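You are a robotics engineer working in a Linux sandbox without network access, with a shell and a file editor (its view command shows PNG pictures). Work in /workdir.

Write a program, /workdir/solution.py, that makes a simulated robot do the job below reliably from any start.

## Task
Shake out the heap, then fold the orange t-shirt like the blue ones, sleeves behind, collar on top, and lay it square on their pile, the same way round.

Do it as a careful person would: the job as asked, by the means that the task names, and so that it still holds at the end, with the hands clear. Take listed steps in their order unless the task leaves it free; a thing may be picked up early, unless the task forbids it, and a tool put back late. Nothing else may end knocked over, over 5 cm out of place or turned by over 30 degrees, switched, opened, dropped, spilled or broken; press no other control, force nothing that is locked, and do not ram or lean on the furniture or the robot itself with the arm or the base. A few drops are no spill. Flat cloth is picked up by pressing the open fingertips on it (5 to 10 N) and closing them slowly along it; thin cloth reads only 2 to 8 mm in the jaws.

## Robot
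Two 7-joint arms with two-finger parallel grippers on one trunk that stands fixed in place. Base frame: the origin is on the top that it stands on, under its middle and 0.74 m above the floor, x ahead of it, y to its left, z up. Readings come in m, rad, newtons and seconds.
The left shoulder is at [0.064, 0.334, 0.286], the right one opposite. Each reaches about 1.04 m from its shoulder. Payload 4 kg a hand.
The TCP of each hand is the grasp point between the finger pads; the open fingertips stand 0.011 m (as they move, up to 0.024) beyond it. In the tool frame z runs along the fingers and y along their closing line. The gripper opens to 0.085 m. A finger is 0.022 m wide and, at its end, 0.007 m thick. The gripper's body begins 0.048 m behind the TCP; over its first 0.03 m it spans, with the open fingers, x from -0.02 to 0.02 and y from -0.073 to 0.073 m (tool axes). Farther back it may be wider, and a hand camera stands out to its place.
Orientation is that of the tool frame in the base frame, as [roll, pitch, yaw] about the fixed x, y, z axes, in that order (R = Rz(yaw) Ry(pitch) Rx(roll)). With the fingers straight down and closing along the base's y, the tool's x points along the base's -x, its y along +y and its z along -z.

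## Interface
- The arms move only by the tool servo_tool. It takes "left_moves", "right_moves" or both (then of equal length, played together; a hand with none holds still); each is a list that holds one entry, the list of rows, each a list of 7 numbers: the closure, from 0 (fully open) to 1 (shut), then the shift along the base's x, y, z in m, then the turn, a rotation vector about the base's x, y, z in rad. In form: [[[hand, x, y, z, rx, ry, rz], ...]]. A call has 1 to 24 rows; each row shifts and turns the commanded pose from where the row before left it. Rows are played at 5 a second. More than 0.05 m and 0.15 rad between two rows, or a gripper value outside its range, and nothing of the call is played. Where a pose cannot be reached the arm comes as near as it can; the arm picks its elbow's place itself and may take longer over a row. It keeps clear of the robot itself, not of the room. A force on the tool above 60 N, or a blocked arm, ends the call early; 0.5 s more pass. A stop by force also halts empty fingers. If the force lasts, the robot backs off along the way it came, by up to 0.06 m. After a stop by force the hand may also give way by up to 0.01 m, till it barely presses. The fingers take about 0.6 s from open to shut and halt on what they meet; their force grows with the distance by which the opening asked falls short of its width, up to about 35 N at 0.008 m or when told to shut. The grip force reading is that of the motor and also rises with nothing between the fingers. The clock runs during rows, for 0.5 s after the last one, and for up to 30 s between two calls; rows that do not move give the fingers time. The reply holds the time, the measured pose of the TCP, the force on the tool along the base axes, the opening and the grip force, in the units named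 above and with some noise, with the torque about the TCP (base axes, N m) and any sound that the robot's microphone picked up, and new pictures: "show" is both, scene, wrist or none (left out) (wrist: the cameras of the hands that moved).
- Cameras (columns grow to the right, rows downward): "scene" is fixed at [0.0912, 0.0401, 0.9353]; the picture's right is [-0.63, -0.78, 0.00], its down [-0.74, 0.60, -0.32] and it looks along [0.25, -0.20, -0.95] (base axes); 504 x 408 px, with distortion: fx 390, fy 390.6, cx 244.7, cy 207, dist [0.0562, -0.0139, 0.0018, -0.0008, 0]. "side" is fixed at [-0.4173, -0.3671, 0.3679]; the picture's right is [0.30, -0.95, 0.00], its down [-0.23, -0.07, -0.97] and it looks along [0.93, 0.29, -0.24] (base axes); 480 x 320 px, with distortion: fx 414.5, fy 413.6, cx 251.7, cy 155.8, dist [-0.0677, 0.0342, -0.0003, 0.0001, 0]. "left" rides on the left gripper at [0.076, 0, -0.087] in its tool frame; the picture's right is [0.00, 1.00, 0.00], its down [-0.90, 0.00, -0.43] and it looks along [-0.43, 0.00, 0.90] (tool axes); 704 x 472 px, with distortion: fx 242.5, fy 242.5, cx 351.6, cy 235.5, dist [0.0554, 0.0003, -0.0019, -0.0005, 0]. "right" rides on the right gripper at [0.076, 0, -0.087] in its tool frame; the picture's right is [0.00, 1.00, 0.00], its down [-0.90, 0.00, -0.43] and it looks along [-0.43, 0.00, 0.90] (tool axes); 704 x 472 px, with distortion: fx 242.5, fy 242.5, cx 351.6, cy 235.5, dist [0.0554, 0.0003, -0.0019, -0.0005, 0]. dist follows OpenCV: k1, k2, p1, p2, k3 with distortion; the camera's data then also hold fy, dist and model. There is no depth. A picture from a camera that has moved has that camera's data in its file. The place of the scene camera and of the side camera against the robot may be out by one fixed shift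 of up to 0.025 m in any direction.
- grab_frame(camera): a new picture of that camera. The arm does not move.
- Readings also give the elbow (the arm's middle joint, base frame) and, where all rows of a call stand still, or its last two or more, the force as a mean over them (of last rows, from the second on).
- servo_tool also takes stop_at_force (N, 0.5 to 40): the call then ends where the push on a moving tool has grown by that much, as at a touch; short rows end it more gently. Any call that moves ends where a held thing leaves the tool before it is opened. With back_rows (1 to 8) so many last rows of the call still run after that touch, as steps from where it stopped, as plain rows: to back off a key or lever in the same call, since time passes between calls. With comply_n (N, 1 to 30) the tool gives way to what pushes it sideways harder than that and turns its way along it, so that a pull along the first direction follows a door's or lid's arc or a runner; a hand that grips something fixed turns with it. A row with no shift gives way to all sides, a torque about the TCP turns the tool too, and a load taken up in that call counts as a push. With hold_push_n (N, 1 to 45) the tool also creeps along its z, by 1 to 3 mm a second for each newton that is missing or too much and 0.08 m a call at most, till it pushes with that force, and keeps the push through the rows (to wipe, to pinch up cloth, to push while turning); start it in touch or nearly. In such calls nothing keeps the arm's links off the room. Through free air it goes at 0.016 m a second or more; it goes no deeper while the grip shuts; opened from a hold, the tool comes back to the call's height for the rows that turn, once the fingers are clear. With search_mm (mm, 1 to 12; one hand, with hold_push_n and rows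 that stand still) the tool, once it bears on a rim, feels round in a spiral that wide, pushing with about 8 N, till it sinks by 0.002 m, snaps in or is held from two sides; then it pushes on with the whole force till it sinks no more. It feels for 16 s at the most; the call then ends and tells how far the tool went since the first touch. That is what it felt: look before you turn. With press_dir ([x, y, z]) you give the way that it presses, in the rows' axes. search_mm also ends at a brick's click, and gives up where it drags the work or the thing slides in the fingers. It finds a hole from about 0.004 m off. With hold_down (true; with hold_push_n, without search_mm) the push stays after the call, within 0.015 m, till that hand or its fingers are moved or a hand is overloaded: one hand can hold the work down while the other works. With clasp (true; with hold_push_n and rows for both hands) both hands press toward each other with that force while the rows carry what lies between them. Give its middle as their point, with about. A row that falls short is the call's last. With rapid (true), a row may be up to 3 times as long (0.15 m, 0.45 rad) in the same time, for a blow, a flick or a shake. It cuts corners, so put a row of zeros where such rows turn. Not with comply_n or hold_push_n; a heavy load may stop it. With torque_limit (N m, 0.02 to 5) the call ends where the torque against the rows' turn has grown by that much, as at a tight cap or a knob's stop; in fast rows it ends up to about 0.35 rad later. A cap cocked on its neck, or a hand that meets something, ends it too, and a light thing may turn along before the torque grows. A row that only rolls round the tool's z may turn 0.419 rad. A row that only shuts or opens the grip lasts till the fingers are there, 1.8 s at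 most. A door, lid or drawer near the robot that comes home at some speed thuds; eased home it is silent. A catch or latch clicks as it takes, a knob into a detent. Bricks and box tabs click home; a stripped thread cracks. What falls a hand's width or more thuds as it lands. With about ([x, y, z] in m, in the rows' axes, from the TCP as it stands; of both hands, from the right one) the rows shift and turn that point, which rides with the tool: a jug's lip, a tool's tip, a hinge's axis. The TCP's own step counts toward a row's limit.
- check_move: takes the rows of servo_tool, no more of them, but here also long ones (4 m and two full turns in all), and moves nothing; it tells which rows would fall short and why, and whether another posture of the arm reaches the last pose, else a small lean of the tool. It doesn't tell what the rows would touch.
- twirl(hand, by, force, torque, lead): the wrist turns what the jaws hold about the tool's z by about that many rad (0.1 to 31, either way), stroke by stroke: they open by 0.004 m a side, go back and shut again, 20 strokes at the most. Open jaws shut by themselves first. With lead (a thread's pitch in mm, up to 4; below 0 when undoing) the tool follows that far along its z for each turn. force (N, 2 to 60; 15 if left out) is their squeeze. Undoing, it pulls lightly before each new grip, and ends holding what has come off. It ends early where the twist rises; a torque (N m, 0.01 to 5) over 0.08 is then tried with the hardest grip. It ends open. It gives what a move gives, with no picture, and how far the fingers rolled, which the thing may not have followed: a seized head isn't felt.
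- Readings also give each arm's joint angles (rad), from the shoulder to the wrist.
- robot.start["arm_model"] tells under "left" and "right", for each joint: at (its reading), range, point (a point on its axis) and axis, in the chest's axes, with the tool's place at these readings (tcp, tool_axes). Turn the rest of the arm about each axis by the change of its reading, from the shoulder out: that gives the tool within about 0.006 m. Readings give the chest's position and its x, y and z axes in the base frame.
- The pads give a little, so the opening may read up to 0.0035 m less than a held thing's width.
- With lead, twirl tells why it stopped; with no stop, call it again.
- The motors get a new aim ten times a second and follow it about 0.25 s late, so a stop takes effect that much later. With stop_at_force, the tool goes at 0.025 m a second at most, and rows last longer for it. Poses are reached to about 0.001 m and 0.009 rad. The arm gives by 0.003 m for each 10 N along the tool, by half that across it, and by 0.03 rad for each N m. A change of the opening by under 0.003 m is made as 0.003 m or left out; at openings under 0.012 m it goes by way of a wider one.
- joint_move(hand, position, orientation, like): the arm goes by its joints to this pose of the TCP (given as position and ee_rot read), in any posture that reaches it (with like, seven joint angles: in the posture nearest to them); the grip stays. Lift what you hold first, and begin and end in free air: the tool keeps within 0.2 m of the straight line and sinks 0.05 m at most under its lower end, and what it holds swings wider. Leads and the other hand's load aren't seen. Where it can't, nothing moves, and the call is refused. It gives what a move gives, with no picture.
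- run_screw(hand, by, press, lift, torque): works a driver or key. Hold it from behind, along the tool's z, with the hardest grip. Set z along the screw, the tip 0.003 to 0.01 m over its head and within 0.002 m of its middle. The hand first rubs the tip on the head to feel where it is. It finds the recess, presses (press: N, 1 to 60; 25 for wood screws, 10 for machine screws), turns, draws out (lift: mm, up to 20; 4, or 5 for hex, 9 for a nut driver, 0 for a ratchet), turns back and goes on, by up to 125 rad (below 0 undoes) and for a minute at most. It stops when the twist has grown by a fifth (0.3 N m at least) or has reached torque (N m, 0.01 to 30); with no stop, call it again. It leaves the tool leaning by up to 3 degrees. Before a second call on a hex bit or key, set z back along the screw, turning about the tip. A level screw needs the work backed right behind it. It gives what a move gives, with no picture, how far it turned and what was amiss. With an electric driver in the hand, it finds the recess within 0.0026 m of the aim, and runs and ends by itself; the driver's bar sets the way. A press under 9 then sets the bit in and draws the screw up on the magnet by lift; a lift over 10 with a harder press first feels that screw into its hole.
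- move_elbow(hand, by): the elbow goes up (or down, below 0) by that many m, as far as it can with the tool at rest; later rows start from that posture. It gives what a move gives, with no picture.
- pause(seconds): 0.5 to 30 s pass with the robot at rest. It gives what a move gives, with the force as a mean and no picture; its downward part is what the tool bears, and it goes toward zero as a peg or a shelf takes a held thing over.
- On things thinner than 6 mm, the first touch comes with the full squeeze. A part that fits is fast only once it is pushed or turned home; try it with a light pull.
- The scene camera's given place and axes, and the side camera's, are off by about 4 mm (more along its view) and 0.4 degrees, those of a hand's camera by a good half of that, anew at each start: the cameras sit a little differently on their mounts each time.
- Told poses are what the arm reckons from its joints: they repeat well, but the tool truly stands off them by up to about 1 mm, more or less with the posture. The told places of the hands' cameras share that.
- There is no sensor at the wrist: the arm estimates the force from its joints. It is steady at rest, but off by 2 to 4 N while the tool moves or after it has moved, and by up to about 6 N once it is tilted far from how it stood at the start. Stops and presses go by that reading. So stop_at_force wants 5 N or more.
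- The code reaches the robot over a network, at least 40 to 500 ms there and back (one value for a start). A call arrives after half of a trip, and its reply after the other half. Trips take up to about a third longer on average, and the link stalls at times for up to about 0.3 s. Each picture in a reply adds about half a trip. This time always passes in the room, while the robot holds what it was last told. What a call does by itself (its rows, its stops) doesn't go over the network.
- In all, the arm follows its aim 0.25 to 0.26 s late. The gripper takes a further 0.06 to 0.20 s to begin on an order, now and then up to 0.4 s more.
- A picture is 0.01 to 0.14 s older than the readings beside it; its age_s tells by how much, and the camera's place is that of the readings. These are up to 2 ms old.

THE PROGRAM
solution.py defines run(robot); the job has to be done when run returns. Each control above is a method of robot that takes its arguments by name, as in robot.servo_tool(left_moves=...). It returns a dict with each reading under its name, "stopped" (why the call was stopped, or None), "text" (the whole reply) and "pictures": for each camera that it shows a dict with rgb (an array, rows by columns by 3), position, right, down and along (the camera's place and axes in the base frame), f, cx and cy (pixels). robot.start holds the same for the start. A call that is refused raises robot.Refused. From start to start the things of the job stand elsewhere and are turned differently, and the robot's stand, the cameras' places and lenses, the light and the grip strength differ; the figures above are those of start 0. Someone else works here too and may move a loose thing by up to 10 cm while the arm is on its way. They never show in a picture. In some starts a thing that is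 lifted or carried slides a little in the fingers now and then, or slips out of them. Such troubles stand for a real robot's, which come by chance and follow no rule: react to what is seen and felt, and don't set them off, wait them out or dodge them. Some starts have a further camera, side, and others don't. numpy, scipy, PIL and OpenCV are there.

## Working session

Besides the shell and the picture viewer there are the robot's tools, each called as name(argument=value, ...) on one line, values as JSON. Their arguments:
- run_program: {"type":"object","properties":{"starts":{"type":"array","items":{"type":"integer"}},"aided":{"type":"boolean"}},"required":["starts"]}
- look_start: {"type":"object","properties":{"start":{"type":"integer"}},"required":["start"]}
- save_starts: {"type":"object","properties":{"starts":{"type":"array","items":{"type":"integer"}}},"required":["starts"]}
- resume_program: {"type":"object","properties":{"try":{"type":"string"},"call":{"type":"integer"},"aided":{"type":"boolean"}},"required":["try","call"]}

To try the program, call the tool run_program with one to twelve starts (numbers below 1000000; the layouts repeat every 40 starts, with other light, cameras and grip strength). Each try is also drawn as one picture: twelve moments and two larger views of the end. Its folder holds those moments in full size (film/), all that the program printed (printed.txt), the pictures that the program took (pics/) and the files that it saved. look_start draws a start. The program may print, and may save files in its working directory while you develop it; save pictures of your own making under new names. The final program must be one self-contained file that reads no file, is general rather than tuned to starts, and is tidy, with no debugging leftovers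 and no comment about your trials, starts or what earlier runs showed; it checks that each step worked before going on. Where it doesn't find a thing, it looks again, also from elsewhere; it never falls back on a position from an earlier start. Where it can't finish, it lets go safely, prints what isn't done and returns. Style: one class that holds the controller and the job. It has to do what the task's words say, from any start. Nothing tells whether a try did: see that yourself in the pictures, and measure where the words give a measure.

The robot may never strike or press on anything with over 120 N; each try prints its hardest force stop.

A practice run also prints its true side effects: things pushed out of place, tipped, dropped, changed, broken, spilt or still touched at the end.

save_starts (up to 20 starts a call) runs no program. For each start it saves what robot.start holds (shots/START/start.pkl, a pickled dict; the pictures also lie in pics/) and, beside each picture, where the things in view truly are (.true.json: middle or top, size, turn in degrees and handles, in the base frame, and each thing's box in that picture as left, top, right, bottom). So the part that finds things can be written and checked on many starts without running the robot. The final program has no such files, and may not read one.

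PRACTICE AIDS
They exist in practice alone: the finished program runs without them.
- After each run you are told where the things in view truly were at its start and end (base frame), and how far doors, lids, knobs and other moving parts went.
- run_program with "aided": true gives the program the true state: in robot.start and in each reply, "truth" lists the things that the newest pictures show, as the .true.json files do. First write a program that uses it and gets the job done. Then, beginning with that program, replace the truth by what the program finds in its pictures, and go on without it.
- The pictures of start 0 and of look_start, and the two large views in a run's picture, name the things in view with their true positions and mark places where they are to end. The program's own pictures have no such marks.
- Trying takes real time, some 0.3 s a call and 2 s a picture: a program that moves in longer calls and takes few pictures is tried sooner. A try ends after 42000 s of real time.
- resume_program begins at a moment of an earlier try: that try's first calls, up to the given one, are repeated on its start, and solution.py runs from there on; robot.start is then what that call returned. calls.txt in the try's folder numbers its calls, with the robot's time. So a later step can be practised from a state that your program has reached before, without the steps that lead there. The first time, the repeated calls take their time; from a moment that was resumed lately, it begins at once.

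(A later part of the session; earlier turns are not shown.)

```bash
cd /workdir; cat dev/p/1_head.py dev/p/2_motion.py
```

```text
"""Shake out a heaped t-shirt, fold it like the ones on the pile and lay it on them.

The heap is drawn out by its ends, then laid down by the sleeves and by the hem till
it lies flat and face down. Its sides are folded in and its hem is folded up to the
shoulders. Taken by the fold, it is turned over as it is laid on the pile.
"""
import itertools
from collections import namedtuple

import cv2
import numpy as np
from numpy.linalg import norm
from scipy import ndimage
from scipy.spatial.distance import cdist
from scipy.spatial.transform import Rotation

# The arms. Lengths are in m and angles in rad, in the base frame.
HANDS = ("left", "right")
OTHER = {"left": "right", "right": "left"}
SIDE = {"left": 1, "right": -1}
SHOULDER = {hand: np.array([0.06, 0.33 * SIDE[hand], 0.2857]) for hand in HANDS}
UPPER_ARM, FOREARM, HAND = 0.4208, 0.3143, 0.3095
OPEN = 0.085
HELD = 0.0012
YAW_RANGE = 2.65
IMPOSSIBLE = 120
TIME_LIMIT = 1200

# A pose is the TCP's place, the heading of the hand camera's side, the tilt of the
# wrist from the vertical as a vector along the table, and the opening of the jaws.
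XY, XYZ, Z, YAW, LEAN, GAP = slice(0, 2), slice(0, 3), 2, 3, slice(4, 6), 6
LEANS = np.array([lean for lean in itertools.product(np.arange(-7, 8) * 0.13, repeat=2)
                  if norm(lean) < 0.95])

# Balls that cover a hand: towards its camera, across the jaws, towards the wrist, radius.
HAND_BALLS = np.array([
    (0, 0, 0, 0.018), (0, 0.03, 0.05, 0.026), (0, -0.03, 0.05, 0.026), (0, 0, 0.09, 0.042),
    (0, 0, 0.14, 0.042), (0, 0, 0.2, 0.04), (0, 0, 0.255, 0.043), (0, 0, 0.31, 0.058),
    (0.078, 0, 0.095, 0.025), (0.055, 0.022, 0.165, 0.028), (0.055, -0.022, 0.165, 0.028)])
ARM_RADII = np.r_[HAND_BALLS[:, 3], 0.046, 0.05, 0.056, 0.08, 0.058, 0.054, 0.05, 0.05]
IN_HAND, IN_UPPER_ARM = slice(0, len(HAND_BALLS)), slice(-3, None)

# Balls that cover the camera post and the foot of each arm: x, y, z, radius.
POST = np.array([(0, 0, 0.02, 0.046)]
                + [(x, 0, 0.09, 0.025) for x in np.arange(-0.09, 0.07, 0.0375)]
                + [(-0.28 * (z - 0.1), 0, z, 0.024) for z in np.arange(0.14, 0.85, 0.05)])
FEET = np.array([(*SHOULDER[hand][XY], z, radius) for hand in HANDS
                 for z, radius in ((0.04, 0.05), (0.11, 0.05), (0.18, 0.05), (0.2857, 0.065))])
STAND = np.r_[POST, FEET]
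UPRIGHTS = np.array([(0, 0), SHOULDER["left"][XY], SHOULDER["right"][XY]])

# The shirt lying flat, x across it and y from the hem to the collar.
HALF_WIDTH, LENGTH, STAR = 0.157, 0.42, np.array([0.0, 0.265])
HALF_OUTLINE = [(HALF_WIDTH, 0), (HALF_WIDTH, 0.255), (0.19, 0.248), (0.225, 0.335),
                (0.125, 0.385), (0.048, LENGTH), (0.02, 0.405)]
OUTLINE = np.array(HALF_OUTLINE + [(-x, y) for x, y in HALF_OUTLINE[::-1]])
CORNERS = np.array([(-HALF_WIDTH, 0), (HALF_WIDTH, 0)])
CUFFS = np.array([(-0.215, 0.315), (0.215, 0.315)])
FOLD_LINE = 0.091
PILE_HEIGHT = 0.042

# Pictures are redrawn as seen from above, on this grid.
CELL = 0.002
GRID = np.stack(np.meshgrid(np.arange(-0.2, 0.8, CELL), np.arange(-0.7, 0.7, CELL),
                            indexing="ij"), -1)
UPRIGHT_DISTANCE = norm(GRID[..., None, :] - UPRIGHTS, axis=-1).min(-1)

# A place to pinch and the heading from it out of the cloth. At a tip the jaws close
# across that heading. At an edge they close along it, and only the outer finger moves.
Spot = namedtuple("Spot", "point out at_edge gap")
View = namedtuple("View", "rgb seen table orange blue white")
Cloth = namedtuple("Cloth", "mask points outline star view")
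Pile = namedtuple("Pile", "centre collar size")
Shape = namedtuple("Shape", "match face_up corners cuffs")
Flat = namedtuple("Flat", "hem ahead share")
Plan = namedtuple("Plan", "cost spots grasps choice")

# Where hands end a drag, its direction, and 1 or -1 as the first point is left or right.
Lay = namedtuple("Lay", "end drag side")

# A way to hold the shirt and drag it down. It gives the distance between the hands, the
# length that hangs, how far the held tips point ahead, and the sides allowed with their
# costs. The rest is in the lay's axes, for side 1: the boxes that need free table (half
# width, front, rear, weight), and the pairs of points to be pinched later, by any hands
# (`pinches`) or by the left and the right one (`handed`).
Hold = namedtuple("Hold", "span drop splay sides boxes pinches handed")
BY_ONE_TIP = Hold(
    0.0, 0.46, 1.57, sides=((1, 0),),
    boxes=((0.05, -0.05, -0.3, 0.1), (0.05, -0.33, -0.47, 0.3)),
    pinches=(((0, 0), (0, -0.44)), ((0.04, 0), (0.04, -0.35)), ((-0.04, 0), (-0.04, -0.35))),
    handed=())
BY_THE_ENDS = Hold(
    0.44, 0.27, 0.0, sides=((1, 0), (-1, 0)),
    boxes=((0.22, 0.01, -0.1, 0.03), (0.13, -0.14, -0.29, 0.05)),
    pinches=(((-0.21, -0.02), (0.1, -0.28)), ((-0.1, -0.28), (0.21, -0.02))), handed=())
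BY_THE_SLEEVES = Hold(
    0.4, 0.3, 0.0, sides=((1, 0), (-1, 4)),
    boxes=((0.2, 0.01, -0.04, 0.02), (0.15, -0.08, -0.22, 0.03), (0.16, -0.27, -0.32, 0.2)),
    pinches=(), handed=(((-0.14, -0.29), (0.14, -0.29)),))
BY_THE_HEM = Hold(
    0.285, 0.4, 0.8, sides=((-1, 0),),
    boxes=((0.1, 0.02, -0.37, 0.3), (0.155, 0.02, -0.33, 0.06), (0.21, -0.25, -0.32, 0.02),
           (0.05, -0.395, -0.395, 0.3)),
    pinches=(((0.13, 0), (0.175, -0.28)), ((-0.13, 0), (-0.175, -0.28))),
    handed=(((-0.07, 0), (0.07, 0)), ((-0.07, -0.19), (0.07, -0.19)),
            ((-0.07, -0.35), (0.07, -0.35))))
TO_CHANGE_HANDS = Hold(
    0.285, 0.4, 0.8, sides=((1, 2), (-1, 0)),
    boxes=((0.15, 0.02, -0.08, 0.2), (0.15, -0.12, -0.3, 0.02), (0.05, -0.38, -0.38, 0.02)),
    pinches=(), handed=(((-0.14, 0), (0.14, 0)),))


class Setback(Exception):
    """A step did not have the effect that the next one needs."""


def wrap(angle):
    return (angle + np.pi) % (2 * np.pi) - np.pi


def unit(vector):
    return vector / np.maximum(norm(vector, axis=-1, keepdims=True), 1e-9)


def heading(vector):
    return np.arctan2(vector[..., 1], vector[..., 0])


def bearing(line):
    """The heading of a line from the right hand to the left, with no jump unless they cross."""
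    return np.pi / 2 + wrap(heading(line) - np.pi / 2)


def towards(angle):
    return np.stack([np.cos(angle), np.sin(angle)], -1)


def left_of(vector):
    return np.stack([-vector[..., 1], vector[..., 0]], -1)


def place(origin, ahead, points):
    """Base coordinates of points given as (to the right, ahead) from an origin."""
    points = np.asarray(points, float)
    return origin + points[..., 1:] * ahead - points[..., :1] * left_of(ahead)


def local(origin, ahead, points):
    """The inverse of place."""
    offset = points - origin
    return np.stack([-(offset * left_of(ahead)).sum(-1), (offset * ahead).sum(-1)], -1)


def excess(amount, scale):
    """A penalty for the part of an amount that lies above zero."""
    return (np.maximum(amount, 0) / scale) ** 2


def tangle(left, right):
    """A penalty for arms that come close, seen from above, with hands at these places."""
    shares = np.array([[0.4], [0.6], [0.8], [1]])
    left, right = (SHOULDER[hand][XY] + shares * (at[..., None, :] - SHOULDER[hand][XY])
                   for hand, at in zip(HANDS, (left, right)))
    return excess(0.125 - norm(left[..., None, :] - right[..., None, :, :], axis=-1)
                  .min((-1, -2)), 0.02)


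def lookup(image, points):
    """The values of an image on the grid at places on the table."""
    index = np.rint((points - GRID[0, 0]) / CELL).astype(int)
    index = np.clip(index, 0, np.array(GRID.shape[:2]) - 1)
    return image[index[..., 0], index[..., 1]]


def disc(radius):
    return cv2.getStructuringElement(cv2.MORPH_ELLIPSE, (2 * round(radius / CELL) + 1,) * 2)


def grown(mask, radius):
    return cv2.dilate(mask.astype(np.uint8), disc(radius)) > 0


def despeckled(mask, radius):
    return cv2.morphologyEx(mask.astype(np.uint8), cv2.MORPH_OPEN, disc(radius)) > 0


def largest(mask):
    labels, count = ndimage.label(mask)
    return labels == 1 + np.argmax(np.bincount(labels.ravel())[1:]) if count else mask


def hull(mask):
    filled = np.zeros(mask.shape, np.uint8)
    if mask.any():
        cv2.fillConvexPoly(filled, cv2.convexHull(cv2.findNonZero(mask.astype(np.uint8))), 1)
    return filled > 0


def area(mask):
    return np.count_nonzero(mask) * CELL ** 2


def pose(xy, z, yaw=0.0, lean=(0, 0), gap=OPEN):
    return np.r_[xy, z, yaw, lean, gap]


def moved(start, xy=None, z=None, yaw=None, lean=None, gap=None):
    """A copy of a pose, or of many, with some parts replaced."""
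    result = np.array(start, float)
    for part, value in ((XY, xy), (Z, z), (YAW, yaw), (LEAN, lean), (GAP, gap)):
        if value is not None:
            result[..., part] = value
    return result


def rotation(poses):
    yaw, lean = poses[..., YAW, None], poses[..., LEAN]
    tilt = Rotation.from_rotvec(np.concatenate([left_of(lean), 0 * yaw], -1))
    return tilt * Rotation.from_rotvec(yaw * [0, 0, 1]) * Rotation.from_rotvec([np.pi, 0, 0])


def fingertip(gap):
    """How far the fingertips stand beyond the TCP at an opening."""
    return np.sqrt(0.057 ** 2 - (gap / 2 - 0.006) ** 2) - 0.0327


class ShirtFolder:
    """Drives both arms through the job."""

    def __init__(self, robot):
        self.robot = robot
        self.reading = robot.start
        self.at = {hand: self.measured(hand) for hand in HANDS}
        self.random = np.random.default_rng(0)
        self.tint = {}
        self.edge_distance = None
        self.pile = None
        self.places = {}
        self.centre = None
        self.shapes = self.folded_shapes()
        self.ease = {hand: self.ease_map(hand) for hand in HANDS}

    # The model of the arms

    @staticmethod
    def limbs(hand, poses):
        """The centres of the balls that cover an arm with its elbow up."""
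        lean, yaw = poses[..., LEAN], poses[..., YAW]
        tilt = norm(lean, axis=-1, keepdims=True)
        up = np.concatenate([lean * np.sinc(tilt / np.pi), np.cos(tilt)], -1)
        out = np.stack([np.cos(yaw), np.sin(yaw), 0 * yaw], -1)
        out -= (out * up).sum(-1, keepdims=True) / (1 + up[..., 2:]) * (up + [0, 0, 1])
        axes = np.stack([out, np.cross(up, out), up], -2)
        wrist = poses[..., XYZ] + HAND * up
        reach = norm(wrist - SHOULDER[hand], axis=-1, keepdims=True)
        ray = (wrist - SHOULDER[hand]) / reach
        along = np.minimum((UPPER_ARM ** 2 - FOREARM ** 2 + reach ** 2) / (2 * reach), UPPER_ARM)
        elbow = (SHOULDER[hand] + ray * along
                 + unit([0, 0, 1] - ray * ray[..., 2:]) * np.sqrt(UPPER_ARM ** 2 - along ** 2))
        arm = ([wrist + (elbow - wrist) * share for share in (0.25, 0.5, 0.75, 1)]
               + [elbow + (SHOULDER[hand] - elbow) * share for share in (0.2, 0.4, 0.6, 0.8)])
        return np.concatenate([poses[..., None, XYZ] + HAND_BALLS[:, :3] @ axes,
                               np.stack(arm, -2)], -2)

    def strain(self, hand, poses):
        """How near each pose brings an arm to its limits or to the robot's stand."""
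        balls = self.limbs(hand, poses)
        tip, wrist, elbow = balls[:, 0], balls[:, 7], balls[:, -5]
        reach = norm(wrist - SHOULDER[hand], axis=1)
        bend = np.arccos(np.clip((unit(wrist - elbow) * unit(tip - wrist)).sum(1), -1, 1))
        arm = wrist[:, XY] - SHOULDER[hand][XY]
        twist = poses[:, YAW] - heading(arm)
        gaps = (cdist(balls.reshape(-1, 3), STAND[:, :3]).reshape(len(poses), -1, len(STAND))
                - ARM_RADII[:, None] - STAND[:, 3])
        own = (norm(balls[:, :4, None] - balls[:, None, IN_UPPER_ARM], axis=-1)
               - ARM_RADII[:4, None] - ARM_RADII[IN_UPPER_ARM])
        gap = np.min([gaps[:, IN_HAND].min((1, 2)), gaps[:, :, :len(POST)].min((1, 2)),
                      own.min((1, 2)), (balls[:, 3:, 2] - ARM_RADII[3:]).min(1)], 0)
        return (excess(0.265 - reach, 0.006) + excess(reach - 0.7, 0.008)
                + excess(bend - 1.9, 0.04) + excess(abs(twist) - YAW_RANGE, 0.1)
                + excess(0.17 - norm(arm, axis=1), 0.02) + excess(abs(heading(arm)) - 1.7, 0.1)
                + excess(0.028 - gap, 0.007))

    def crowding(self, left, right):
        """How near the arms come to each other, for each pair of their poses."""
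        distances = cdist(self.limbs("left", left).reshape(-1, 3),
                          self.limbs("right", right).reshape(-1, 3))
        gaps = (distances.reshape(len(left), len(ARM_RADII), len(right), -1)
                - ARM_RADII[:, None, None] - ARM_RADII)
        crossing = np.minimum(tangle(left[:, None, XY], right[:, XY]), 12)
        return excess(0.035 - gaps.min((1, 3)), 0.008) + crossing

    def ease_map(self, hand):
        """The least strain of a hand over the table, coarsely, at three heights."""
        places = GRID[::10, ::10].reshape(-1, 2)
        outward = unit(places - SHOULDER[hand][XY])
        poses = np.zeros((len(places), 7))
        maps = []
        for z in (0.03, 0.22, 0.42):
            costs = [3 * tilt ** 2 + self.strain(hand, moved(
                poses, places, z, heading(outward) + turn, outward * tilt))
                for tilt in np.arange(-0.8, 0.7, 0.16) for turn in (-1.5, 1.5)]
            coarse = np.minimum(np.min(costs, 0), 30).reshape(GRID[::10, ::10].shape[:2])
            maps.append(ndimage.map_coordinates(
                coarse, np.indices(GRID.shape[:2]) / 10, order=1, mode="nearest"))
        return maps

    # Moving

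    def measured(self, hand):
        place_now = np.array(self.reading[hand + "_position"], float)
        turn = Rotation.from_euler("xyz", self.reading[hand + "_ee_rot"])
        up = -turn.apply([0, 0, 1])
        lean = unit(up[XY]) * np.arccos(np.clip(up[Z], -1, 1))
        yaw = heading((Rotation.from_rotvec(np.r_[-left_of(lean), 0]) * turn).apply([1, 0, 0]))
        arm = heading(place_now + HAND * up - SHOULDER[hand])
        gap = 0.0 if self.reading[hand + "_grip_width"] < 0.012 else OPEN
        return pose(place_now[XY], place_now[Z], arm + wrap(yaw - arm), lean, gap)

    def holds(self, hand):
        return self.at[hand][GAP] == 0 and self.reading[hand + "_grip_width"] > HELD

    def route(self, ways, start=None, fixed_end=False):
        """Lean the hands along their ways so that the arms reach and keep clear.

        The leans given in the ways are wishes. Returns the cost and the new ways.
        """
        start = start or self.at
        count = len(next(iter(ways.values())))
        options, costs = {}, {}
        for hand in HANDS:
            options[hand], costs[hand] = [start[hand][None]], [np.zeros(1)]
            for index in range(count):
                wish = ways[hand][index] if hand in ways else start[hand]
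                if hand not in ways or (fixed_end and index == count - 1):
                    poses = wish[None]
                else:
                    poses = moved(np.tile(wish, (len(LEANS), 1)), lean=LEANS + wish[LEAN])
                cost = self.strain(hand, poses) + 3 * ((poses - wish) ** 2).sum(1)
                best = np.argsort(cost)[:14]
                options[hand].append(poses[best])
                costs[hand].append(cost[best])
        total, links = np.zeros(1), []
        for index in range(1, count + 1):
            left, right = (8 * cdist(options[hand][index][:, LEAN],
                                     options[hand][index - 1][:, LEAN]) ** 2 for hand in HANDS)
            steps = left[:, None, :, None] + right[None, :, None, :]
            steps = steps.reshape(-1, len(total)) + total
            here = (self.crowding(options["left"][index], options["right"][index])
                    + costs["left"][index][:, None] + costs["right"][index])
            links.append(steps.argmin(1))
            total = steps.min(1) + here.ravel()
        state, chosen = total.argmin(), {hand: [] for hand in HANDS}
        for index in range(count, 0, -1):
            for hand, pick in zip(HANDS, divmod(state, len(options["right"][index]))):
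                chosen[hand].insert(0, options[hand][index][pick])
            state = links[index - 1][state]
        return total.min() / np.sqrt(count), {hand: np.array(chosen[hand]) for hand in ways}

    def rows_along(self, ways, step=0.047):
        """The poses from the present ones through the ways, no more than a row apart."""
        turn = 0.42 if step > 0.05 else 0.14
        full = {hand: np.vstack([self.at[hand], way]) for hand, way in ways.items()}
        counts = 0
        for way in full.values():
            change = np.diff(way, axis=0)
            tilt = norm(change[:, LEAN], axis=1)
            swing = np.hypot(abs(change[:, YAW]) + 0.45 * tilt, tilt)
            counts = np.maximum(counts, np.maximum(norm(change[:, XYZ], axis=1) / step, swing / turn))
        times = np.concatenate([[0]] + [index + np.linspace(0, 1, int(count) + 2)[1:]
                                        for index, count in enumerate(counts)])
        return {hand: np.stack([np.interp(times, np.arange(len(way)), column)
                                for column in way.T], 1) for hand, way in full.items()}

    def play(self, ways, step=0.047, **options):
        """Move hands through lists of poses. Returns why the robot stopped, if it did."""
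        poses = self.rows_along(ways, step)
        if step > 0.05:
            options["rapid"] = True
        for first in range(0, len(next(iter(poses.values()))) - 1, 24):
            moves = {}
            for hand in ways:
                part = poses[hand][first:first + 25]
                turns = (rotation(part[1:]) * rotation(part[:-1]).inv()).as_rotvec()
                rows = np.c_[np.clip(1 - part[1:, GAP] / OPEN, 0, 1),
                             np.diff(part[:, XYZ], axis=0), turns]
                moves[hand + "_moves"] = [rows.tolist()]
                self.at[hand] = part[-1]
            self.reading = self.robot.servo_tool(**moves, **options)
            for hand in HANDS:
                self.take_stock(hand)
            if self.reading["stopped"]:
                return self.reading["stopped"]
        return None

    def take_stock(self, hand):
        """Adopt the measured pose unless the commanded one is only loaded."""
        now, aim = self.measured(hand), self.at[hand]
        loaded = aim[GAP] == 0 or aim[Z] < 0.075
        if self.reading["stopped"] or not loaded or norm(now[XYZ] - aim[XYZ]) > 0.009:
            self.at[hand] = moved(now, gap=aim[GAP])

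    def move(self, ways, **options):
        """Play ways that have to run to their end and must not lose what is held."""
        holding = [hand for hand in ways if self.holds(hand) and ways[hand][-1][GAP] == 0]
        stopped = self.play(ways, **options)
        if stopped:
            raise Setback(stopped)
        if not all(self.holds(hand) for hand in holding):
            raise Setback("the shirt slipped from the fingers")

    def travel(self, goals, fixed_end=True):
        """Bring empty hands to poses by the least strained of a few arcs."""
        plans = []
        for height, leader in itertools.product((0.17, 0.33), (None, *goals)):
            if leader and len(goals) == 1:
                continue
            ways = {}
            for hand, goal in goals.items():
                start, shoulder = self.at[hand], SHOULDER[hand][XY]
                ends = np.array([start[XY], goal[XY]]) - shoulder
                shares = np.linspace(0, 1, 7)
                if leader:
                    shares = np.clip(np.linspace(0, 1.6, 10) - 0.6 * (hand != leader), 0, 1)
                way = start + shares[:, None] * (goal - start)
                way[:, XY] = shoulder + (np.interp(shares, (0, 1), norm(ends, axis=1))[:, None]
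                                         * towards(np.interp(shares, (0, 1), heading(ends))))
                way[:, Z] = np.maximum(way[:, Z], height)
                way[:, GAP] = goal[GAP]
                ways[hand] = np.vstack([way, goal])
            cost, ways = self.route(ways, fixed_end=fixed_end)
            plans.append((cost + height + 0.5 * bool(leader), ways))
            if cost < 2:
                break
        self.move(min(plans, key=lambda plan: plan[0])[1], step=0.11)

    def square_elbow(self, hand):
        """Undo the drift of an elbow from its upright plane, which the model assumes."""
        if abs(self.reading[hand + "_joint angles"][2]) < 0.3:
            return
        here = self.at[hand]
        balls = self.limbs(hand, here) - SHOULDER[hand]
        arm = heading(balls[7])
        upper, fore, tool = (np.arctan2(link[XY] @ towards(arm), link[Z]) for link in
                             (balls[-5], balls[7] - balls[-5], balls[0] - balls[7]))
        like = [-SIDE[hand] * arm, upper, 0, wrap(fore - upper), 0, wrap(tool - fore),
                SIDE[hand] * (arm - here[YAW])]
        try:
            self.reading = self.robot.joint_move(
                hand=hand, position=here[XYZ].tolist(), like=[float(q) for q in like],
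                orientation=rotation(here).as_euler("xyz").tolist())
        except self.robot.Refused:
            return
        self.at[hand] = moved(self.measured(hand), gap=here[GAP])

    @staticmethod
    def parked(hand):
        return pose((0.36, 0.5 * SIDE[hand]), 0.33)
```

```bash
cd /workdir; cat dev/p/3_vision.py
```

```text
    # Seeing

    def view(self, camera, height=None):
        """Take a picture, redraw it from above and sort its colours."""
        picture = self.robot.grab_frame(camera=camera)["pictures"][camera]
        eye = np.array(picture["position"], float)
        level = self.ground(GRID) + 0.005 if height is None else np.full(GRID.shape[:2], height)
        rays = np.dstack([GRID, level]) - eye
        x, y, depth = (rays @ np.array(picture[axis]) for axis in ("right", "down", "along"))
        x, y = x / np.maximum(depth, 0.01), y / np.maximum(depth, 0.01)
        k1, k2, p1, p2, k3 = picture.get("dist", np.zeros(5))
        r2 = np.minimum(x * x + y * y, 4)
        scale = 1 + r2 * (k1 + r2 * (k2 + r2 * k3))
        column = (x * scale + 2 * p1 * x * y + p2 * (r2 + 2 * x * x)) * picture["f"] + picture["cx"]
        row = ((y * scale + 2 * p2 * x * y + p1 * (r2 + 2 * y * y))
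               * picture.get("fy", picture["f"]) + picture["cy"])
        rows, columns = picture["rgb"].shape[:2]
        seen = (r2 < 4) & (column > 2) & (column < columns - 3) & (row > 2) & (row < rows - 3)
        seen &= ~self.hidden(camera, eye, rays[::4, ::4])
        if height is None:
            for z in (PILE_HEIGHT / 2, PILE_HEIGHT):
                passes = eye[XY] + rays[..., XY] * (z - eye[Z]) / rays[..., 2:]
                seen &= (level > z) | (self.pile_distance(passes) > -0.003)
        rgb = cv2.remap(picture["rgb"], column.astype(np.float32), row.astype(np.float32),
                        cv2.INTER_LINEAR)

        shade = np.log(cv2.GaussianBlur(rgb, (3, 3), 0) + 8.0)
        colour = np.dstack([shade[..., 0] - shade[..., 1], shade[..., 2] - shade[..., 1],
                            shade[..., 1]])
        green = seen & (colour[..., 0] < -0.06) & (colour[..., 1] < 0.02) & (shade[..., 1] > 4)
        if green.sum() < 500:
            green = np.ones_like(seen)
        tint = self.tint.setdefault(camera, np.median(colour[green][:, :2], 0))
        red, blue, light = np.moveaxis(colour - [*tint, np.median(colour[green][:, 2])], -1, 0)
        warmth = red - blue
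        seen &= ~grown(despeckled((light < -0.6) & (abs(warmth) < 0.3), 0.004), 0.004)
        return View(rgb, seen, table=seen & (abs(red) < 0.11) & (abs(blue) < 0.11),
                    orange=seen & (warmth > 0.42), blue=seen & (warmth < -0.2),
                    white=seen & (abs(warmth) <= 0.42) & (red > 0.08) & (light > 0.2))

    def hidden(self, camera, eye, rays):
        """The cells that the robot hides from a camera."""
        balls = [STAND]
        for hand in HANDS:
            arm = np.c_[self.limbs(hand, self.at[hand]), ARM_RADII]
            balls.append(arm[len(HAND_BALLS):] if hand == camera else arm)
        balls = np.concatenate(balls)
        offsets = balls[:, :3] - eye
        along = unit(rays) @ offsets.T
        blocked = (along > 0) & ((offsets ** 2).sum(1) - along ** 2 < balls[:, 3] ** 2)
        return np.kron(blocked.any(-1), np.ones((4, 4), bool))

    def hold_camera_over(self, centre, points=None, height=0.55):
        """Bring a hand's camera over a place and park the other hand. Returns the hand."""
        choices = []
        for hand, turn, tilt, drop in itertools.product(
                HANDS, np.arange(-1.5, 1.6, 0.5), (0, 0.2), (0, 0.05, 0.1, 0.15)):
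            yaw = heading(centre - SHOULDER[hand][XY]) + turn
            ahead = towards(yaw)
            goal = pose(centre + ahead * ((height - drop) * np.tan(0.13 - tilt) - 0.076 + 0.087 * tilt),
                        height - drop - 0.087 - 0.076 * tilt, yaw, -ahead * tilt)
            depth = 0 if points is None else np.ptp(points @ ahead)
            cost = (self.strain(hand, goal[None])[0] + 12 * drop + 3 * tilt + 8 * depth
                    + 0.3 * abs(turn) + self.tangle_with_parked(hand, goal))
            choices.append((cost, hand, goal))
        _, hand, goal = min(choices, key=lambda choice: choice[0])
        self.travel({hand: goal, OTHER[hand]: self.parked(OTHER[hand])})
        for each in HANDS:
            self.square_elbow(each)
        self.play({hand: [self.at[hand]]})
        return hand

    def tangle_with_parked(self, hand, goal):
        poses = {hand: goal, OTHER[hand]: self.parked(OTHER[hand])}
        return self.crowding(poses["left"][None], poses["right"][None])[0, 0]

    def survey(self):
        """Find the table top, the heap and the pile."""
        for reach, spread in ((0.38, 0.28), (0.3, 0.2), (0.42, 0.4)):
            self.travel({hand: pose((reach, spread * SIDE[hand]), 0.44) for hand in HANDS})
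            self.play({"left": [self.at["left"]]})
            views = [self.view(hand, 0.0) for hand in HANDS]
            self.travel({hand: self.parked(hand) for hand in HANDS})
            views.append(self.view("scene", 0.0))
            parts = [largest(despeckled(view.table, 0.012)) for view in views]
            top = hull(np.any(parts, 0) | (norm(GRID, axis=-1) < 0.06))
            self.edge_distance = CELL * (ndimage.distance_transform_edt(top)
                                         - ndimage.distance_transform_edt(~top))
            heap, pile = (max((largest(despeckled(getattr(view, colour) & top, 0.006))
                               for view in views), key=area) for colour in ("orange", "blue"))
            if area(heap) > 0.003 and area(pile) > 0.003:
                self.centre = GRID[heap].mean(0)
                self.find_pile(GRID[pile].mean(0))
                return
        raise Setback("the heap or the pile is not to be seen")

    def find_pile(self, near):
        """Measure the pile from straight above. Its print lies at the end of the fold."""
        for _ in range(3):
            view = self.view(self.hold_camera_over(near, height=0.48), PILE_HEIGHT - 0.006)
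            blue = self.blue_mask(view)
            if area(blue) < 0.003:
                continue
            centre, sides, angle = cv2.minAreaRect(GRID[blue].astype(np.float32))
            centre, offset = np.array(centre), norm(centre - near)
            near = centre
            star = largest(despeckled(view.white & hull(blue), 0.004))
            if offset < 0.04 and star.any() and 0.16 < min(sides) and max(sides) < 0.28:
                collar = towards(np.radians(angle + 90 * (sides[1] > sides[0])))
                collar *= np.sign(collar @ (centre - GRID[star].mean(0)))
                self.pile = Pile(centre, collar, np.sort(sides))
                self.places.clear()
                return
        raise Setback("the pile could not be measured")

    def pile_distance(self, points):
        """How far points lie outside the pile; negative on it."""
        if self.pile is None:
            return np.ones(points.shape[:-1])
        beyond = abs(local(self.pile.centre, self.pile.collar, points)) - self.pile.size / 2
        return norm(np.maximum(beyond, 0), axis=-1) + np.minimum(beyond.max(-1), 0)

    def ground(self, points):
        return PILE_HEIGHT * (self.pile_distance(points) < 0)

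    def shirt_mask(self, view):
        """The shirt, and its print if that shows."""
        orange = despeckled(view.orange & (self.edge_distance > -0.004), 0.002)
        labels, count = ndimage.label(despeckled(view.white & hull(largest(orange)), 0.002))
        star = np.zeros_like(orange)
        for label in range(1, count + 1):
            patch = labels == label
            rim = grown(patch, 0.008) & ~grown(patch, 0.002)
            if rim.any() and orange[rim].mean() > 0.4 and view.blue[rim].mean() < 0.08:
                star |= patch
        mask = largest(orange | (grown(star, 0.004) & hull(largest(orange))))
        return ndimage.binary_fill_holes(mask), star

    def look(self, expected=None, height=None):
        """Find the shirt, from more than one place if a part of it is out of sight."""
        centre = self.centre if expected is None else expected.mean(0)
        merged = None
        for attempt in range(5):
            view = self.view(self.hold_camera_over(centre, expected), height)
            if self.pile_has_moved(view):
                self.find_pile(GRID[self.blue_mask(view)].mean(0))
                view = self.view(self.hold_camera_over(centre, expected), height)
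            if merged is not None:
                fill = view.seen & ~merged.seen
                view = View(np.where(fill[..., None], view.rgb, merged.rgb),
                            *(np.where(fill, new, old) for new, old in zip(view[1:], merged[1:])))
            mask, star = self.shirt_mask(view)
            if area(mask) < 0.004:
                merged, expected = None, None
                centre = np.array([0.28, 0.2 * (attempt % 3 - 1)])
                continue
            unseen = grown(mask, 0.006) & ~view.seen & (UPRIGHT_DISTANCE > 0.09)
            self.centre = GRID[mask].mean(0)
            if merged is not None or (area(unseen) < 2e-4 and norm(self.centre - centre) < 0.1):
                outline = GRID[mask & ~ndimage.binary_erosion(mask)]
                return Cloth(mask, GRID[mask], outline, star, view)
            if norm(self.centre - centre) < 0.1:
                merged, centre = view, (GRID[unseen].mean(0) + self.centre) / 2
            else:
                centre = self.centre
        raise Setback("the shirt is not to be seen")

    def blue_mask(self, view):
        return largest(despeckled(view.blue & (self.edge_distance > 0), 0.004))

    def pile_has_moved(self, view):
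        distance = self.pile_distance(GRID)
        return (area(self.blue_mask(view) & (distance > 0.045)) > 0.001
                or area(despeckled(view.table & (distance < -0.012), 0.004)) > 0.001)

    def still_there(self, cloth, hand, point):
        """Whether a hovering hand sees the shirt and the pile as they lay before."""
        view = self.view(hand)
        near = view.seen & cloth.view.seen & (norm(GRID - point, axis=-1) < 0.07)
        missing = near & ~grown(~cloth.mask, 0.014) & view.table
        extra = near & ~grown(cloth.mask, 0.04) & view.orange & (self.edge_distance > 0.01)
        return area(missing | extra) < 0.0006 and not self.pile_has_moved(view)

    # Recognising how the shirt lies

    @staticmethod
    def thumbnail(mask, spot, ahead):
        """A coarse picture of a mask around a cell, with a direction upward."""
        axes = 4 * np.array([-left_of(ahead), ahead])[:, ::-1].T
        warp = np.c_[axes, np.array(spot)[::-1] - axes @ [39.5, 39.5]]
        flags = cv2.INTER_LINEAR | cv2.WARP_INVERSE_MAP
        soft = cv2.blur(mask.astype(np.float32), (5, 5))
        return cv2.warpAffine(soft, warp, (80, 80), flags=flags).ravel()

    def folded_shapes(self):
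        """The outlines of the shirt folded once, along any line, and where that line is."""
        pictures, layouts = [], []
        for normal in towards(np.radians(np.arange(0, 360, 5))):
            extent = (OUTLINE @ normal).max()
            for flap in np.arange(0, extent - normal @ (0, LENGTH / 2), 0.015):
                origin = normal * (extent - flap)
                outline = local(origin, normal, OUTLINE) / CELL
                picture = np.zeros((280, 480), np.uint8)
                for mirror in (1, -1):
                    cells = outline * (-1, mirror) + (240, 280)
                    cv2.fillPoly(picture, [np.int32(cells * 16)], 1, shift=4)
                moments = cv2.moments(picture)
                row, column = np.array([moments["m01"], moments["m10"]]) / moments["m00"]
                pictures.append(self.thumbnail(picture, (row, column), np.array([1.0, 0.0])))
                layouts.append((origin, normal, np.array([240 - column, row - 280]) * CELL))
        return np.array(pictures), layouts

    def recognise(self, cloth, drag):
        """Match the shirt, just laid down along a direction, to one folded once.

        Its corners and cuffs, left before right as seen from above, are None where they
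        are covered, and so is the face that is up where the flap may cover the print.
        """
        pictures, layouts = self.shapes
        centre = cloth.points.mean(0)
        aheads = towards(heading(drag) + np.radians(np.arange(-20, 21, 2.5)))
        seen = np.array([self.thumbnail(cloth.mask, (centre - GRID[0, 0]) / CELL, ahead)
                         for ahead in aheads])
        common = pictures @ seen.T
        match = common / ((pictures ** 2).sum(1)[:, None] + (seen ** 2).sum(1) - common)
        starred = area(cloth.star) > 0.0003
        if starred:
            stars = np.array([self.folded(layout, STAR) for layout in layouts])
            found = local(centre, aheads, GRID[cloth.star].mean(0))
            match -= np.maximum(cdist(stars, found) - 0.045, 0)
        index, turn = np.unravel_index(match.argmax(), match.shape)
        origin, normal, _ = layout = layouts[index]

        def at(point):
            return place(centre, aheads[turn], self.folded(layout, point))

        def covered(point):
            twin = point - 2 * ((point - origin) @ normal) * normal
            return cv2.pointPolygonTest(OUTLINE.astype(np.float32), tuple(twin), True)

        def landmark(point):
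            if covered(point) > 0.028:
                return None
            inside = point + 0.06 * unit(np.array([0, 0.23]) - point)
            outward = unit(at(point) - at(inside))
            return self.tip_near(cloth, at(point), outward)

        face_up = None if covered(STAR) > 0 else False
        if starred:
            face_up = bool((STAR - origin) @ normal < 0.02)
        return Shape(match[index, turn], face_up, [landmark(point) for point in CORNERS],
                     [landmark(point) for point in CUFFS])

    @staticmethod
    def folded(layout, points):
        """Where points of the flat shirt come to lie, from the middle of the folded one."""
        origin, normal, middle = layout
        points = local(origin, normal, points)
        points[..., 1] = -abs(points[..., 1])
        return points - middle

    @staticmethod
    def tip_near(cloth, point, outward):
        """The point of the outline that sticks out farthest near a place, if there is one."""
        near = cloth.outline[norm(cloth.outline - point, axis=1) < 0.055]
        return near[np.argmax(near @ outward)] if len(near) else None

    def fit_flat(self, cloth, collar):
        """Bend the outline of the flat shirt onto the one seen.

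        Returns the middle of the hem, the direction to the collar and the share of
        the outline, sleeves aside, that is where it should be.
        """
        samples = np.concatenate([
            np.linspace(a, b, int(norm(b - a) / 0.006), endpoint=False)
            for a, b in zip(OUTLINE, np.roll(OUTLINE, -1, 0))])
        x, y = abs(samples[:, 0]), samples[:, 1]
        samples = samples[(y < 0.22) | (x < 0.115)]

        def basis(points):
            x, y = points[:, 0], points[:, 1] - LENGTH / 2
            return np.c_[np.ones_like(x), x, y, 5 * x * y, 5 * y * y]

        start = place(cloth.points.mean(0), collar, samples - (0, 0.21))
        rigid = np.linalg.lstsq(basis(samples), start, rcond=None)[0]
        terms, stiffness = rigid, np.diag([0, 0.02, 0.02, 0.05, 0.05])
        for reach in np.geomspace(0.04, 0.008, 40):
            guess = basis(samples) @ terms
            distances = cdist(guess, cloth.outline)
            nearest, miss = cloth.outline[distances.argmin(1)], distances.min(1)
            visible = (lookup(self.edge_distance, guess) > 0.004) & lookup(cloth.view.seen, guess)
            weighted = basis(samples).T * visible / (1 + (miss / reach) ** 4)
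            prior = terms * [[1], [1], [1], [0], [0]]
            terms = np.linalg.solve(weighted @ basis(samples) + stiffness,
                                    weighted @ nearest + stiffness @ prior)
        hem, waist, neck = basis(np.array([(0, 0), (0, 0.13), (0, LENGTH)])) @ terms
        ahead = unit(neck - waist)
        sizes = norm(terms[1:3], axis=1)
        share = np.mean(miss[visible] < 0.012) * (0.9 < sizes.min() and sizes.max() < 1.1)
        return Flat(neck + ahead * ((hem - neck) @ ahead), ahead, share)
```

```bash
cd /workdir; cat dev/p/4_plan.py dev/p/5_hand.py
```

```text
    # Planning

    def footing(self, points):
        """A penalty for fingertips at the table's edge, at the pile's edge or by the stand."""
        from_pile = self.pile_distance(points)
        return (excess(0.008 - lookup(self.edge_distance, points), 0.005)
                + excess(np.minimum(0.02 - from_pile, from_pile + 0.018), 0.002)
                + excess(0.07 - lookup(UPRIGHT_DISTANCE, points), 0.005))

    def clutter(self, points):
        """A penalty for cloth that would not lie on free table, a slight one if only just."""
        gaps = np.array([lookup(self.edge_distance, points), points[..., 0] + 0.04,
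                         np.maximum(self.pile_distance(points), -0.05),
                         1.5 * (lookup(UPRIGHT_DISTANCE, points) - 0.058)])
        return (excess(0.018 - gaps, 0.012) + excess(0.11 - gaps, 0.09)).sum(0)

    @staticmethod
    def sweep(spot, grasps):
        """From the point of a pinch to the middle of the open jaws."""
        across = left_of(towards(grasps[..., YAW]))
        outward = np.sign(across @ towards(spot.out))[..., None] * across
        return outward * spot.at_edge * spot.gap / 2

    def grasps(self, hand, spot):
        """Poses in which a hand can end a pinch, the best few either way round, and costs."""
        turn, tilt, shift, flip = np.array(list(itertools.product(
            np.linspace(-1, 1, 7) * (0.3 if spot.at_edge else 0.9), np.linspace(-0.48, 0.48, 9),
            (0, 0.012, 0.026), (0, np.pi)))).T
        arm = heading(spot.point - SHOULDER[hand][XY])
        yaw = arm + wrap(spot.out + spot.at_edge * np.pi / 2 + turn + flip - arm)
        points = spot.point - shift[:, None] * towards(spot.out)
        lean = towards(yaw) * tilt[:, None]
        z = self.ground(points) + 0.0255 * np.cos(tilt) + 0.008 * abs(tilt)
        poses = moved(np.zeros((len(yaw), 7)), points + 0.022 * lean, z, yaw, lean)
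        middle, jaw = points + self.sweep(spot, poses), left_of(towards(yaw)) * spot.gap / 2
        costs = (self.strain(hand, poses) + 12 * tilt ** 2 + (shift / 0.012) ** 2
                 + (15 if spot.at_edge else 3) * turn ** 2
                 + self.footing(middle + jaw) + self.footing(middle - jaw)
                 + 200 * (self.ground(middle + jaw) != self.ground(middle - jaw)))
        best = [np.argsort(np.where(flip == way, costs, np.inf))[:16] for way in (0, np.pi)]
        return [(poses[chosen], costs[chosen]) for chosen in best]

    def grasp_choices(self, spots):
        """The best grasps of the hands on their spots, for each way round of the hands."""
        options = [self.grasps(hand, spots[hand]) if hand in spots
                   else [(self.parked(hand)[None], np.zeros(1))] for hand in HANDS]
        for (left, left_costs), (right, right_costs) in itertools.product(*options):
            costs = left_costs[:, None] + right_costs + self.crowding(left, right)
            first, second = np.unravel_index(costs.argmin(), costs.shape)
            yield costs.min(), {"left": left[first], "right": right[second]}

    def plan(self, spots, choices, ways):
        """Choose hands and grasps for spots, and the best of some choices of what follows.

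        `choices(hands)` lists costs and choices; `ways(spots, grasps, choice)` gives the
        hands' ways for one of them.
        """
        options = []
        for hands in itertools.permutations(HANDS, len(spots)):
            taken = dict(zip(hands, spots))
            options += [(cost + extra, taken, grasps, choice)
                        for cost, grasps in self.grasp_choices(taken)
                        for extra, choice in choices(hands)]
        best = Plan(IMPOSSIBLE, None, None, None)
        for cost, taken, grasps, choice in sorted(options, key=lambda option: option[0])[:40]:
            if cost < best.cost - 0.5:
                cost += self.route(ways(taken, grasps, choice), grasps)[0]
                if cost < best.cost:
                    best = Plan(cost, taken, grasps, choice)
        return best

    def lay_places(self, hold, hands):
        """The best few lays with their costs, the first hand holding the first point."""
        if (hold, hands) in self.places:
            return self.places[hold, hands]
        ends = GRID[::8, ::8][(self.edge_distance[::8, ::8] > 0.02) & (GRID[::8, ::8, 0] > 0.04)]
        index, angle, sides = (part.ravel() for part in np.meshgrid(
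            np.arange(len(ends)), np.radians(np.arange(0, 360, 7.5)), np.arange(len(hold.sides))))
        side, costs = np.array(hold.sides, float)[sides].T
        end, drag = ends[index], towards(angle)

        def at(x, y):
            return place(end, drag, np.c_[x * side, np.full(len(side), y)])

        def reach(level, places):
            cost = sum(lookup(self.ease[hand][level], places[hand]) for hand in places)
            if level == 0:
                cost += sum(np.minimum(self.footing(point), 30) for point in places.values())
            return cost + (tangle(places["left"], places["right"]) if len(places) == 2 else 0)

        clutter = self.clutter(GRID)
        for half, front, rear, weight in hold.boxes:
            for x, y in itertools.product(np.linspace(-half, half, int(half / 0.025) + 2),
                                          np.linspace(front, rear, int((front - rear) / 0.05) + 2)):
                costs += weight * lookup(clutter, at(x, y))
            keep = costs < costs.min() + 60
            end, drag, side, costs = end[keep], drag[keep], side[keep], costs[keep]
        for points in hold.pinches + hold.handed:
            pair = at(*points[0]), at(*points[1])
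            orders = (pair, pair[::-1]) if points in hold.pinches else (pair,)
            costs += np.min([reach(0, dict(zip(HANDS, order))) for order in orders], 0)
        effort = sum(reach(level, {hand: at(x * hold.span, -back)
                                   for hand, x in zip(hands, (-0.5, 0.5))}) / 2
                     for level, back in ((2, hold.drop + 0.02), (1, hold.drop / 2), (0, 0)))
        totals, found = costs + effort, []
        for _ in range(6):
            best = totals.argmin()
            found.append((costs[best], Lay(end[best], drag[best], side[best])))
            similar = norm(end - end[best], axis=1) + 0.2 * norm(drag - drag[best], axis=1) < 0.06
            totals[similar & (side == side[best])] = np.inf
        self.places[hold, hands] = found
        return found

    @staticmethod
    def hang_poses(spots, grasps, lay, span, splay, path):
        """Poses along a lay, whose path lists the distance back, the height and the pitch.

        The hands turn so that what they hold points outward, and ahead by `splay`; without
        it they turn with the line between them.
        """
        back, z, pitch = np.array(path).T
        ways = {}
        for hand, x in zip(spots, (-lay.side, lay.side)):
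            grasp = grasps[hand]
            points = place(lay.end, lay.drag, np.c_[np.full(len(back), x * span / 2), -back])
            if len(spots) == 2:
                line = SIDE[hand] * (grasp[XY] - grasps[OTHER[hand]][XY])
                turn = bearing(-x * SIDE[hand] * left_of(lay.drag)) - bearing(line)
            else:
                turn = np.diff(heading(np.array([grasp[XY], lay.end]) - SHOULDER[hand][XY]))[0]
            if splay is not None:
                out = heading(lay.drag) - x * (np.pi / 2 - splay)
                turn += np.clip(wrap(out - spots[hand].out - turn), -1.2, 1.2)
            arm = heading(points - SHOULDER[hand][XY])
            yaw = np.clip(grasp[YAW] + turn, arm - YAW_RANGE + 0.3, arm + YAW_RANGE - 0.3)
            ways[hand] = moved(np.zeros((len(back), 7)), points, z, yaw, pitch[:, None] * lay.drag)
        return ways

    @staticmethod
    def carry(starts, goals):
        """Ways that lift what the hands hold and turn it about its middle to new poses."""
        shares, rises = np.array([(0, 0.12), (0.1, 0.5), (0.3, 0.85), (0.55, 1), (0.8, 1), (1, 1)]).T
        middles = np.array([np.mean([poses[hand][XY] for hand in goals], 0)
                            for poses in (starts, goals)])
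        ways = {}
        for hand, goal in goals.items():
            start = starts[hand]
            arms = SIDE[hand] * (np.array([start[XY], goal[XY]]) - middles)
            arms = (np.interp(shares, (0, 1), norm(arms, axis=1))[:, None]
                    * towards(np.interp(shares, (0, 1), bearing(arms))))
            ways[hand] = moved(start + shares[:, None] * (goal - start),
                               middles[0] + shares[:, None] * (middles[1] - middles[0])
                               + SIDE[hand] * arms, start[Z] + rises * (goal[Z] - start[Z]))
        return ways

    # Handling the cloth

    def approach(self, goals):
        """Bring hands over their goals, squaring the elbows while the hands are still apart."""
        poses = {hand: self.parked(hand) for hand in HANDS}
        for hand, goal in goals.items():
            aside = (0, 0.05 * SIDE[hand] * (len(goals) - 1))
            poses[hand] = moved(goal, goal[XY] + aside, 0.19)
        self.travel(poses, fixed_end=False)
        for hand in goals:
            self.square_elbow(hand)
        self.move({hand: [moved(goal, z=goal[Z] + 0.1)] for hand, goal in goals.items()})

    def touch_down(self, goals):
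        """Lower open hands to their goals, or till they bear on something."""
        goals = dict(goals)
        while goals and self.play({hand: [goal] for hand, goal in goals.items()},
                                  step=0.02, stop_at_force=12):
            del goals[max(goals, key=lambda hand: self.reading[hand + "_force"][2])]

    def pinch(self, cloth, plan):
        """Press the open fingertips on the cloth and close them along it."""
        if plan.spots is None:
            raise Setback("the shirt lies out of reach")
        spots, grasps = dict(plan.spots), dict(plan.grasps)
        for attempt in range(3):
            starts = {}
            for hand, spot in spots.items():
                grasp = grasps[hand]
                rise = (fingertip(spot.gap) + 0.002 - 0.0255) * np.cos(norm(grasp[LEAN]))
                starts[hand] = moved(grasp, grasp[XY] + self.sweep(spot, grasp), grasp[Z] + rise,
                                     gap=spot.gap)
            if attempt == 0:
                self.approach(starts)
                if not all(self.still_there(cloth, hand, spots[hand].point) for hand in spots):
                    raise Setback("the shirt or the pile has been moved")
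            self.move({hand: [moved(start, z=start[Z] + 0.045)] for hand, start in starts.items()})
            self.touch_down(starts)
            self.move({hand: self.closing(starts[hand], grasps[hand], self.at[hand][Z])
                       for hand in spots})
            spots = {hand: spot._replace(gap=spot.gap + 0.012)
                     for hand, spot in spots.items() if not self.holds(hand)}
            if not spots:
                return
            self.move({hand: [moved(self.at[hand], z=self.at[hand][Z] + rise, gap=spot.gap)
                              for rise in (0.01, 0.02, 0.045)] for hand, spot in spots.items()})
            for hand, spot in spots.items():
                grasps[hand] = moved(grasps[hand], grasps[hand][XY] - 0.01 * towards(spot.out))
        raise Setback("the fingers found no cloth")

    @staticmethod
    def closing(start, grasp, z):
        """The way of a pinch. The hand rises as the closing fingers grow longer.

        It sways a little, because rows that only work the grip last much longer.
        """
        shares = np.array([0.2, 0.4, 0.6, 0.8, 1, 1, 1])
        way = start + shares[:, None] * (grasp - start)
        way[:5, XY] += 0.0008 * np.outer((-1, 1, -1, 1, -1), towards(grasp[YAW]))
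        return moved(way, z=z + np.sqrt(shares) * (grasp[Z] - start[Z]))

    def release(self, hands, away, gap=0.036):
        """Open the hands a little and draw them off the cloth."""
        steps = ((0, 0.0015, 1 / 3), (0, 0.003, 2 / 3), (0, 0.0045, 1), (0.3, 0.01, 1),
                 (0.6, 0.017, 1), (1, 0.06, 1), (1, 0.1, 1))
        self.play({hand: [moved(self.at[hand], self.at[hand][XY] + share * away,
                                self.at[hand][Z] + rise, gap=opening * gap)
                          for share, rise, opening in steps] for hand in hands})

    def follow(self, ways, **options):
        """Take what the hands hold along their ways, and over the pile where they cross it."""
        ways = self.rows_along(self.route(ways)[1], **options)
        for way in ways.values():
            floor = np.interp(self.pile_distance(way[:, XY]), (0.03, 0.065), (PILE_HEIGHT + 0.032, 0))
            way[:, Z] = np.maximum(way[:, Z], floor)
        self.move({hand: way[1:] for hand, way in ways.items()})

    def stretch(self, limit):
        """Part the hands till the cloth between them is just taut. Returns their distance."""
        while True:
            line = self.at["left"][XY] - self.at["right"][XY]
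            forces = np.subtract(self.reading["right_force"], self.reading["left_force"])
            slack = 3.5 - forces[XY] @ unit(line) / 2
            widen = min(0.012 if slack > 0 else slack / 600, limit - norm(line))
            if abs(widen) > 0.003:
                self.move({hand: [moved(here, here[XY] + SIDE[hand] * unit(line) * widen / 2)]
                           for hand, here in self.at.items()})
            if widen < 0.012:
                return norm(self.at["left"][XY] - self.at["right"][XY])

    def shake(self, hands):
        self.move({hand: [moved(self.at[hand], z=self.at[hand][Z] + rise)
                          for rise in (0.05, -0.06, 0.05, -0.06, 0)] for hand in hands},
                  step=0.13)

    @staticmethod
    def drag_path(drop):
        return [(drop + 0.02, drop + 0.08, 0), (drop - 0.08, drop - 0.03, 0),
                (drop / 2 - 0.02, drop / 2 + 0.015, 0.1), (0.04, 0.06, 0.3), (0, 0.032, 0.3)]

    def plan_lay(self, hold, spots):
        def ways(spots, grasps, lay):
            down = self.hang_poses(spots, grasps, lay, hold.span, hold.splay,
                                   self.drag_path(hold.drop))
            up = self.carry(grasps, {hand: way[0] for hand, way in down.items()})
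            return {hand: np.vstack([up[hand][1::2], down[hand][1:]]) for hand in spots}

        return self.plan(spots, lambda hands: self.lay_places(hold, hands), ways)

    def lay(self, cloth, hold, plan):
        """Pick the shirt up, shake it out and drag it down. Returns where the hands let go."""
        self.pinch(cloth, plan)
        hands, lay, path = list(plan.spots), plan.choice, self.drag_path(hold.drop)
        span = norm(self.at[hands[0]][XY] - self.at[hands[-1]][XY])
        span = min(span, hold.span + 0.03)
        hung = self.hang_poses(plan.spots, plan.grasps, lay, span, hold.splay, path)
        self.follow(self.carry(self.at, {hand: way[0] for hand, way in hung.items()}))
        if len(hands) == 2:
            span = self.stretch(hold.span + 0.04)
        self.shake(hands)
        down = self.hang_poses(plan.spots, plan.grasps, lay, span, hold.splay, path[1:])
        self.follow(down)
        self.release(hands, 0.012 * lay.drag)
        return [down[hand][-1, XY] for hand in hands]

    def look_at_lay(self, hold, lay):
        outline = [(x, y) for x in (-hold.span / 2, hold.span / 2) for y in (0.02, -hold.drop)]
        return self.look(place(lay.end, lay.drag, outline))

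    def let_go(self):
        """Bring down whatever the hands still hold, and open them."""
        hands = [hand for hand in HANDS if self.holds(hand)]
        empty = [hand for hand in HANDS if hand not in hands]
        if empty:
            self.play({hand: [moved(self.at[hand], z=self.at[hand][Z] + rise, gap=0.05)
                              for rise in (0.01, 0.02, 0.05)] for hand in empty})
        if hands:
            if len(hands) == 1 and self.at[hands[0]][Z] > 0.09:
                self.drag_down(hands[0])
            places = np.array([self.at[hand][XY] for hand in hands])
            z = 0.04 + PILE_HEIGHT * (self.pile_distance(places).min() < 0.04)
            self.play(self.route({hand: moved(np.tile(self.at[hand], (2, 1)), lean=(0, 0),
                                              z=[(self.at[hand][Z] + z) / 2, z])
                                  for hand in hands})[1])
            self.release(hands, np.zeros(2), gap=0.06)

    def drag_down(self, hand):
        """Lay the shirt that hangs from one hand out on free table."""
        try:
            self.travel({OTHER[hand]: self.parked(OTHER[hand])})
            lay = self.lay_places(BY_ONE_TIP, (hand,))[0][1]
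            way = self.hang_poses({hand: None}, self.at, lay, 0, None,
                                  self.drag_path(BY_ONE_TIP.drop))[hand]
            self.follow({hand: np.vstack([self.carry(self.at, {hand: way[0]})[hand], way[1:]])})
            self.centre = lay.end - 0.2 * lay.drag
        except Setback:
            pass
```

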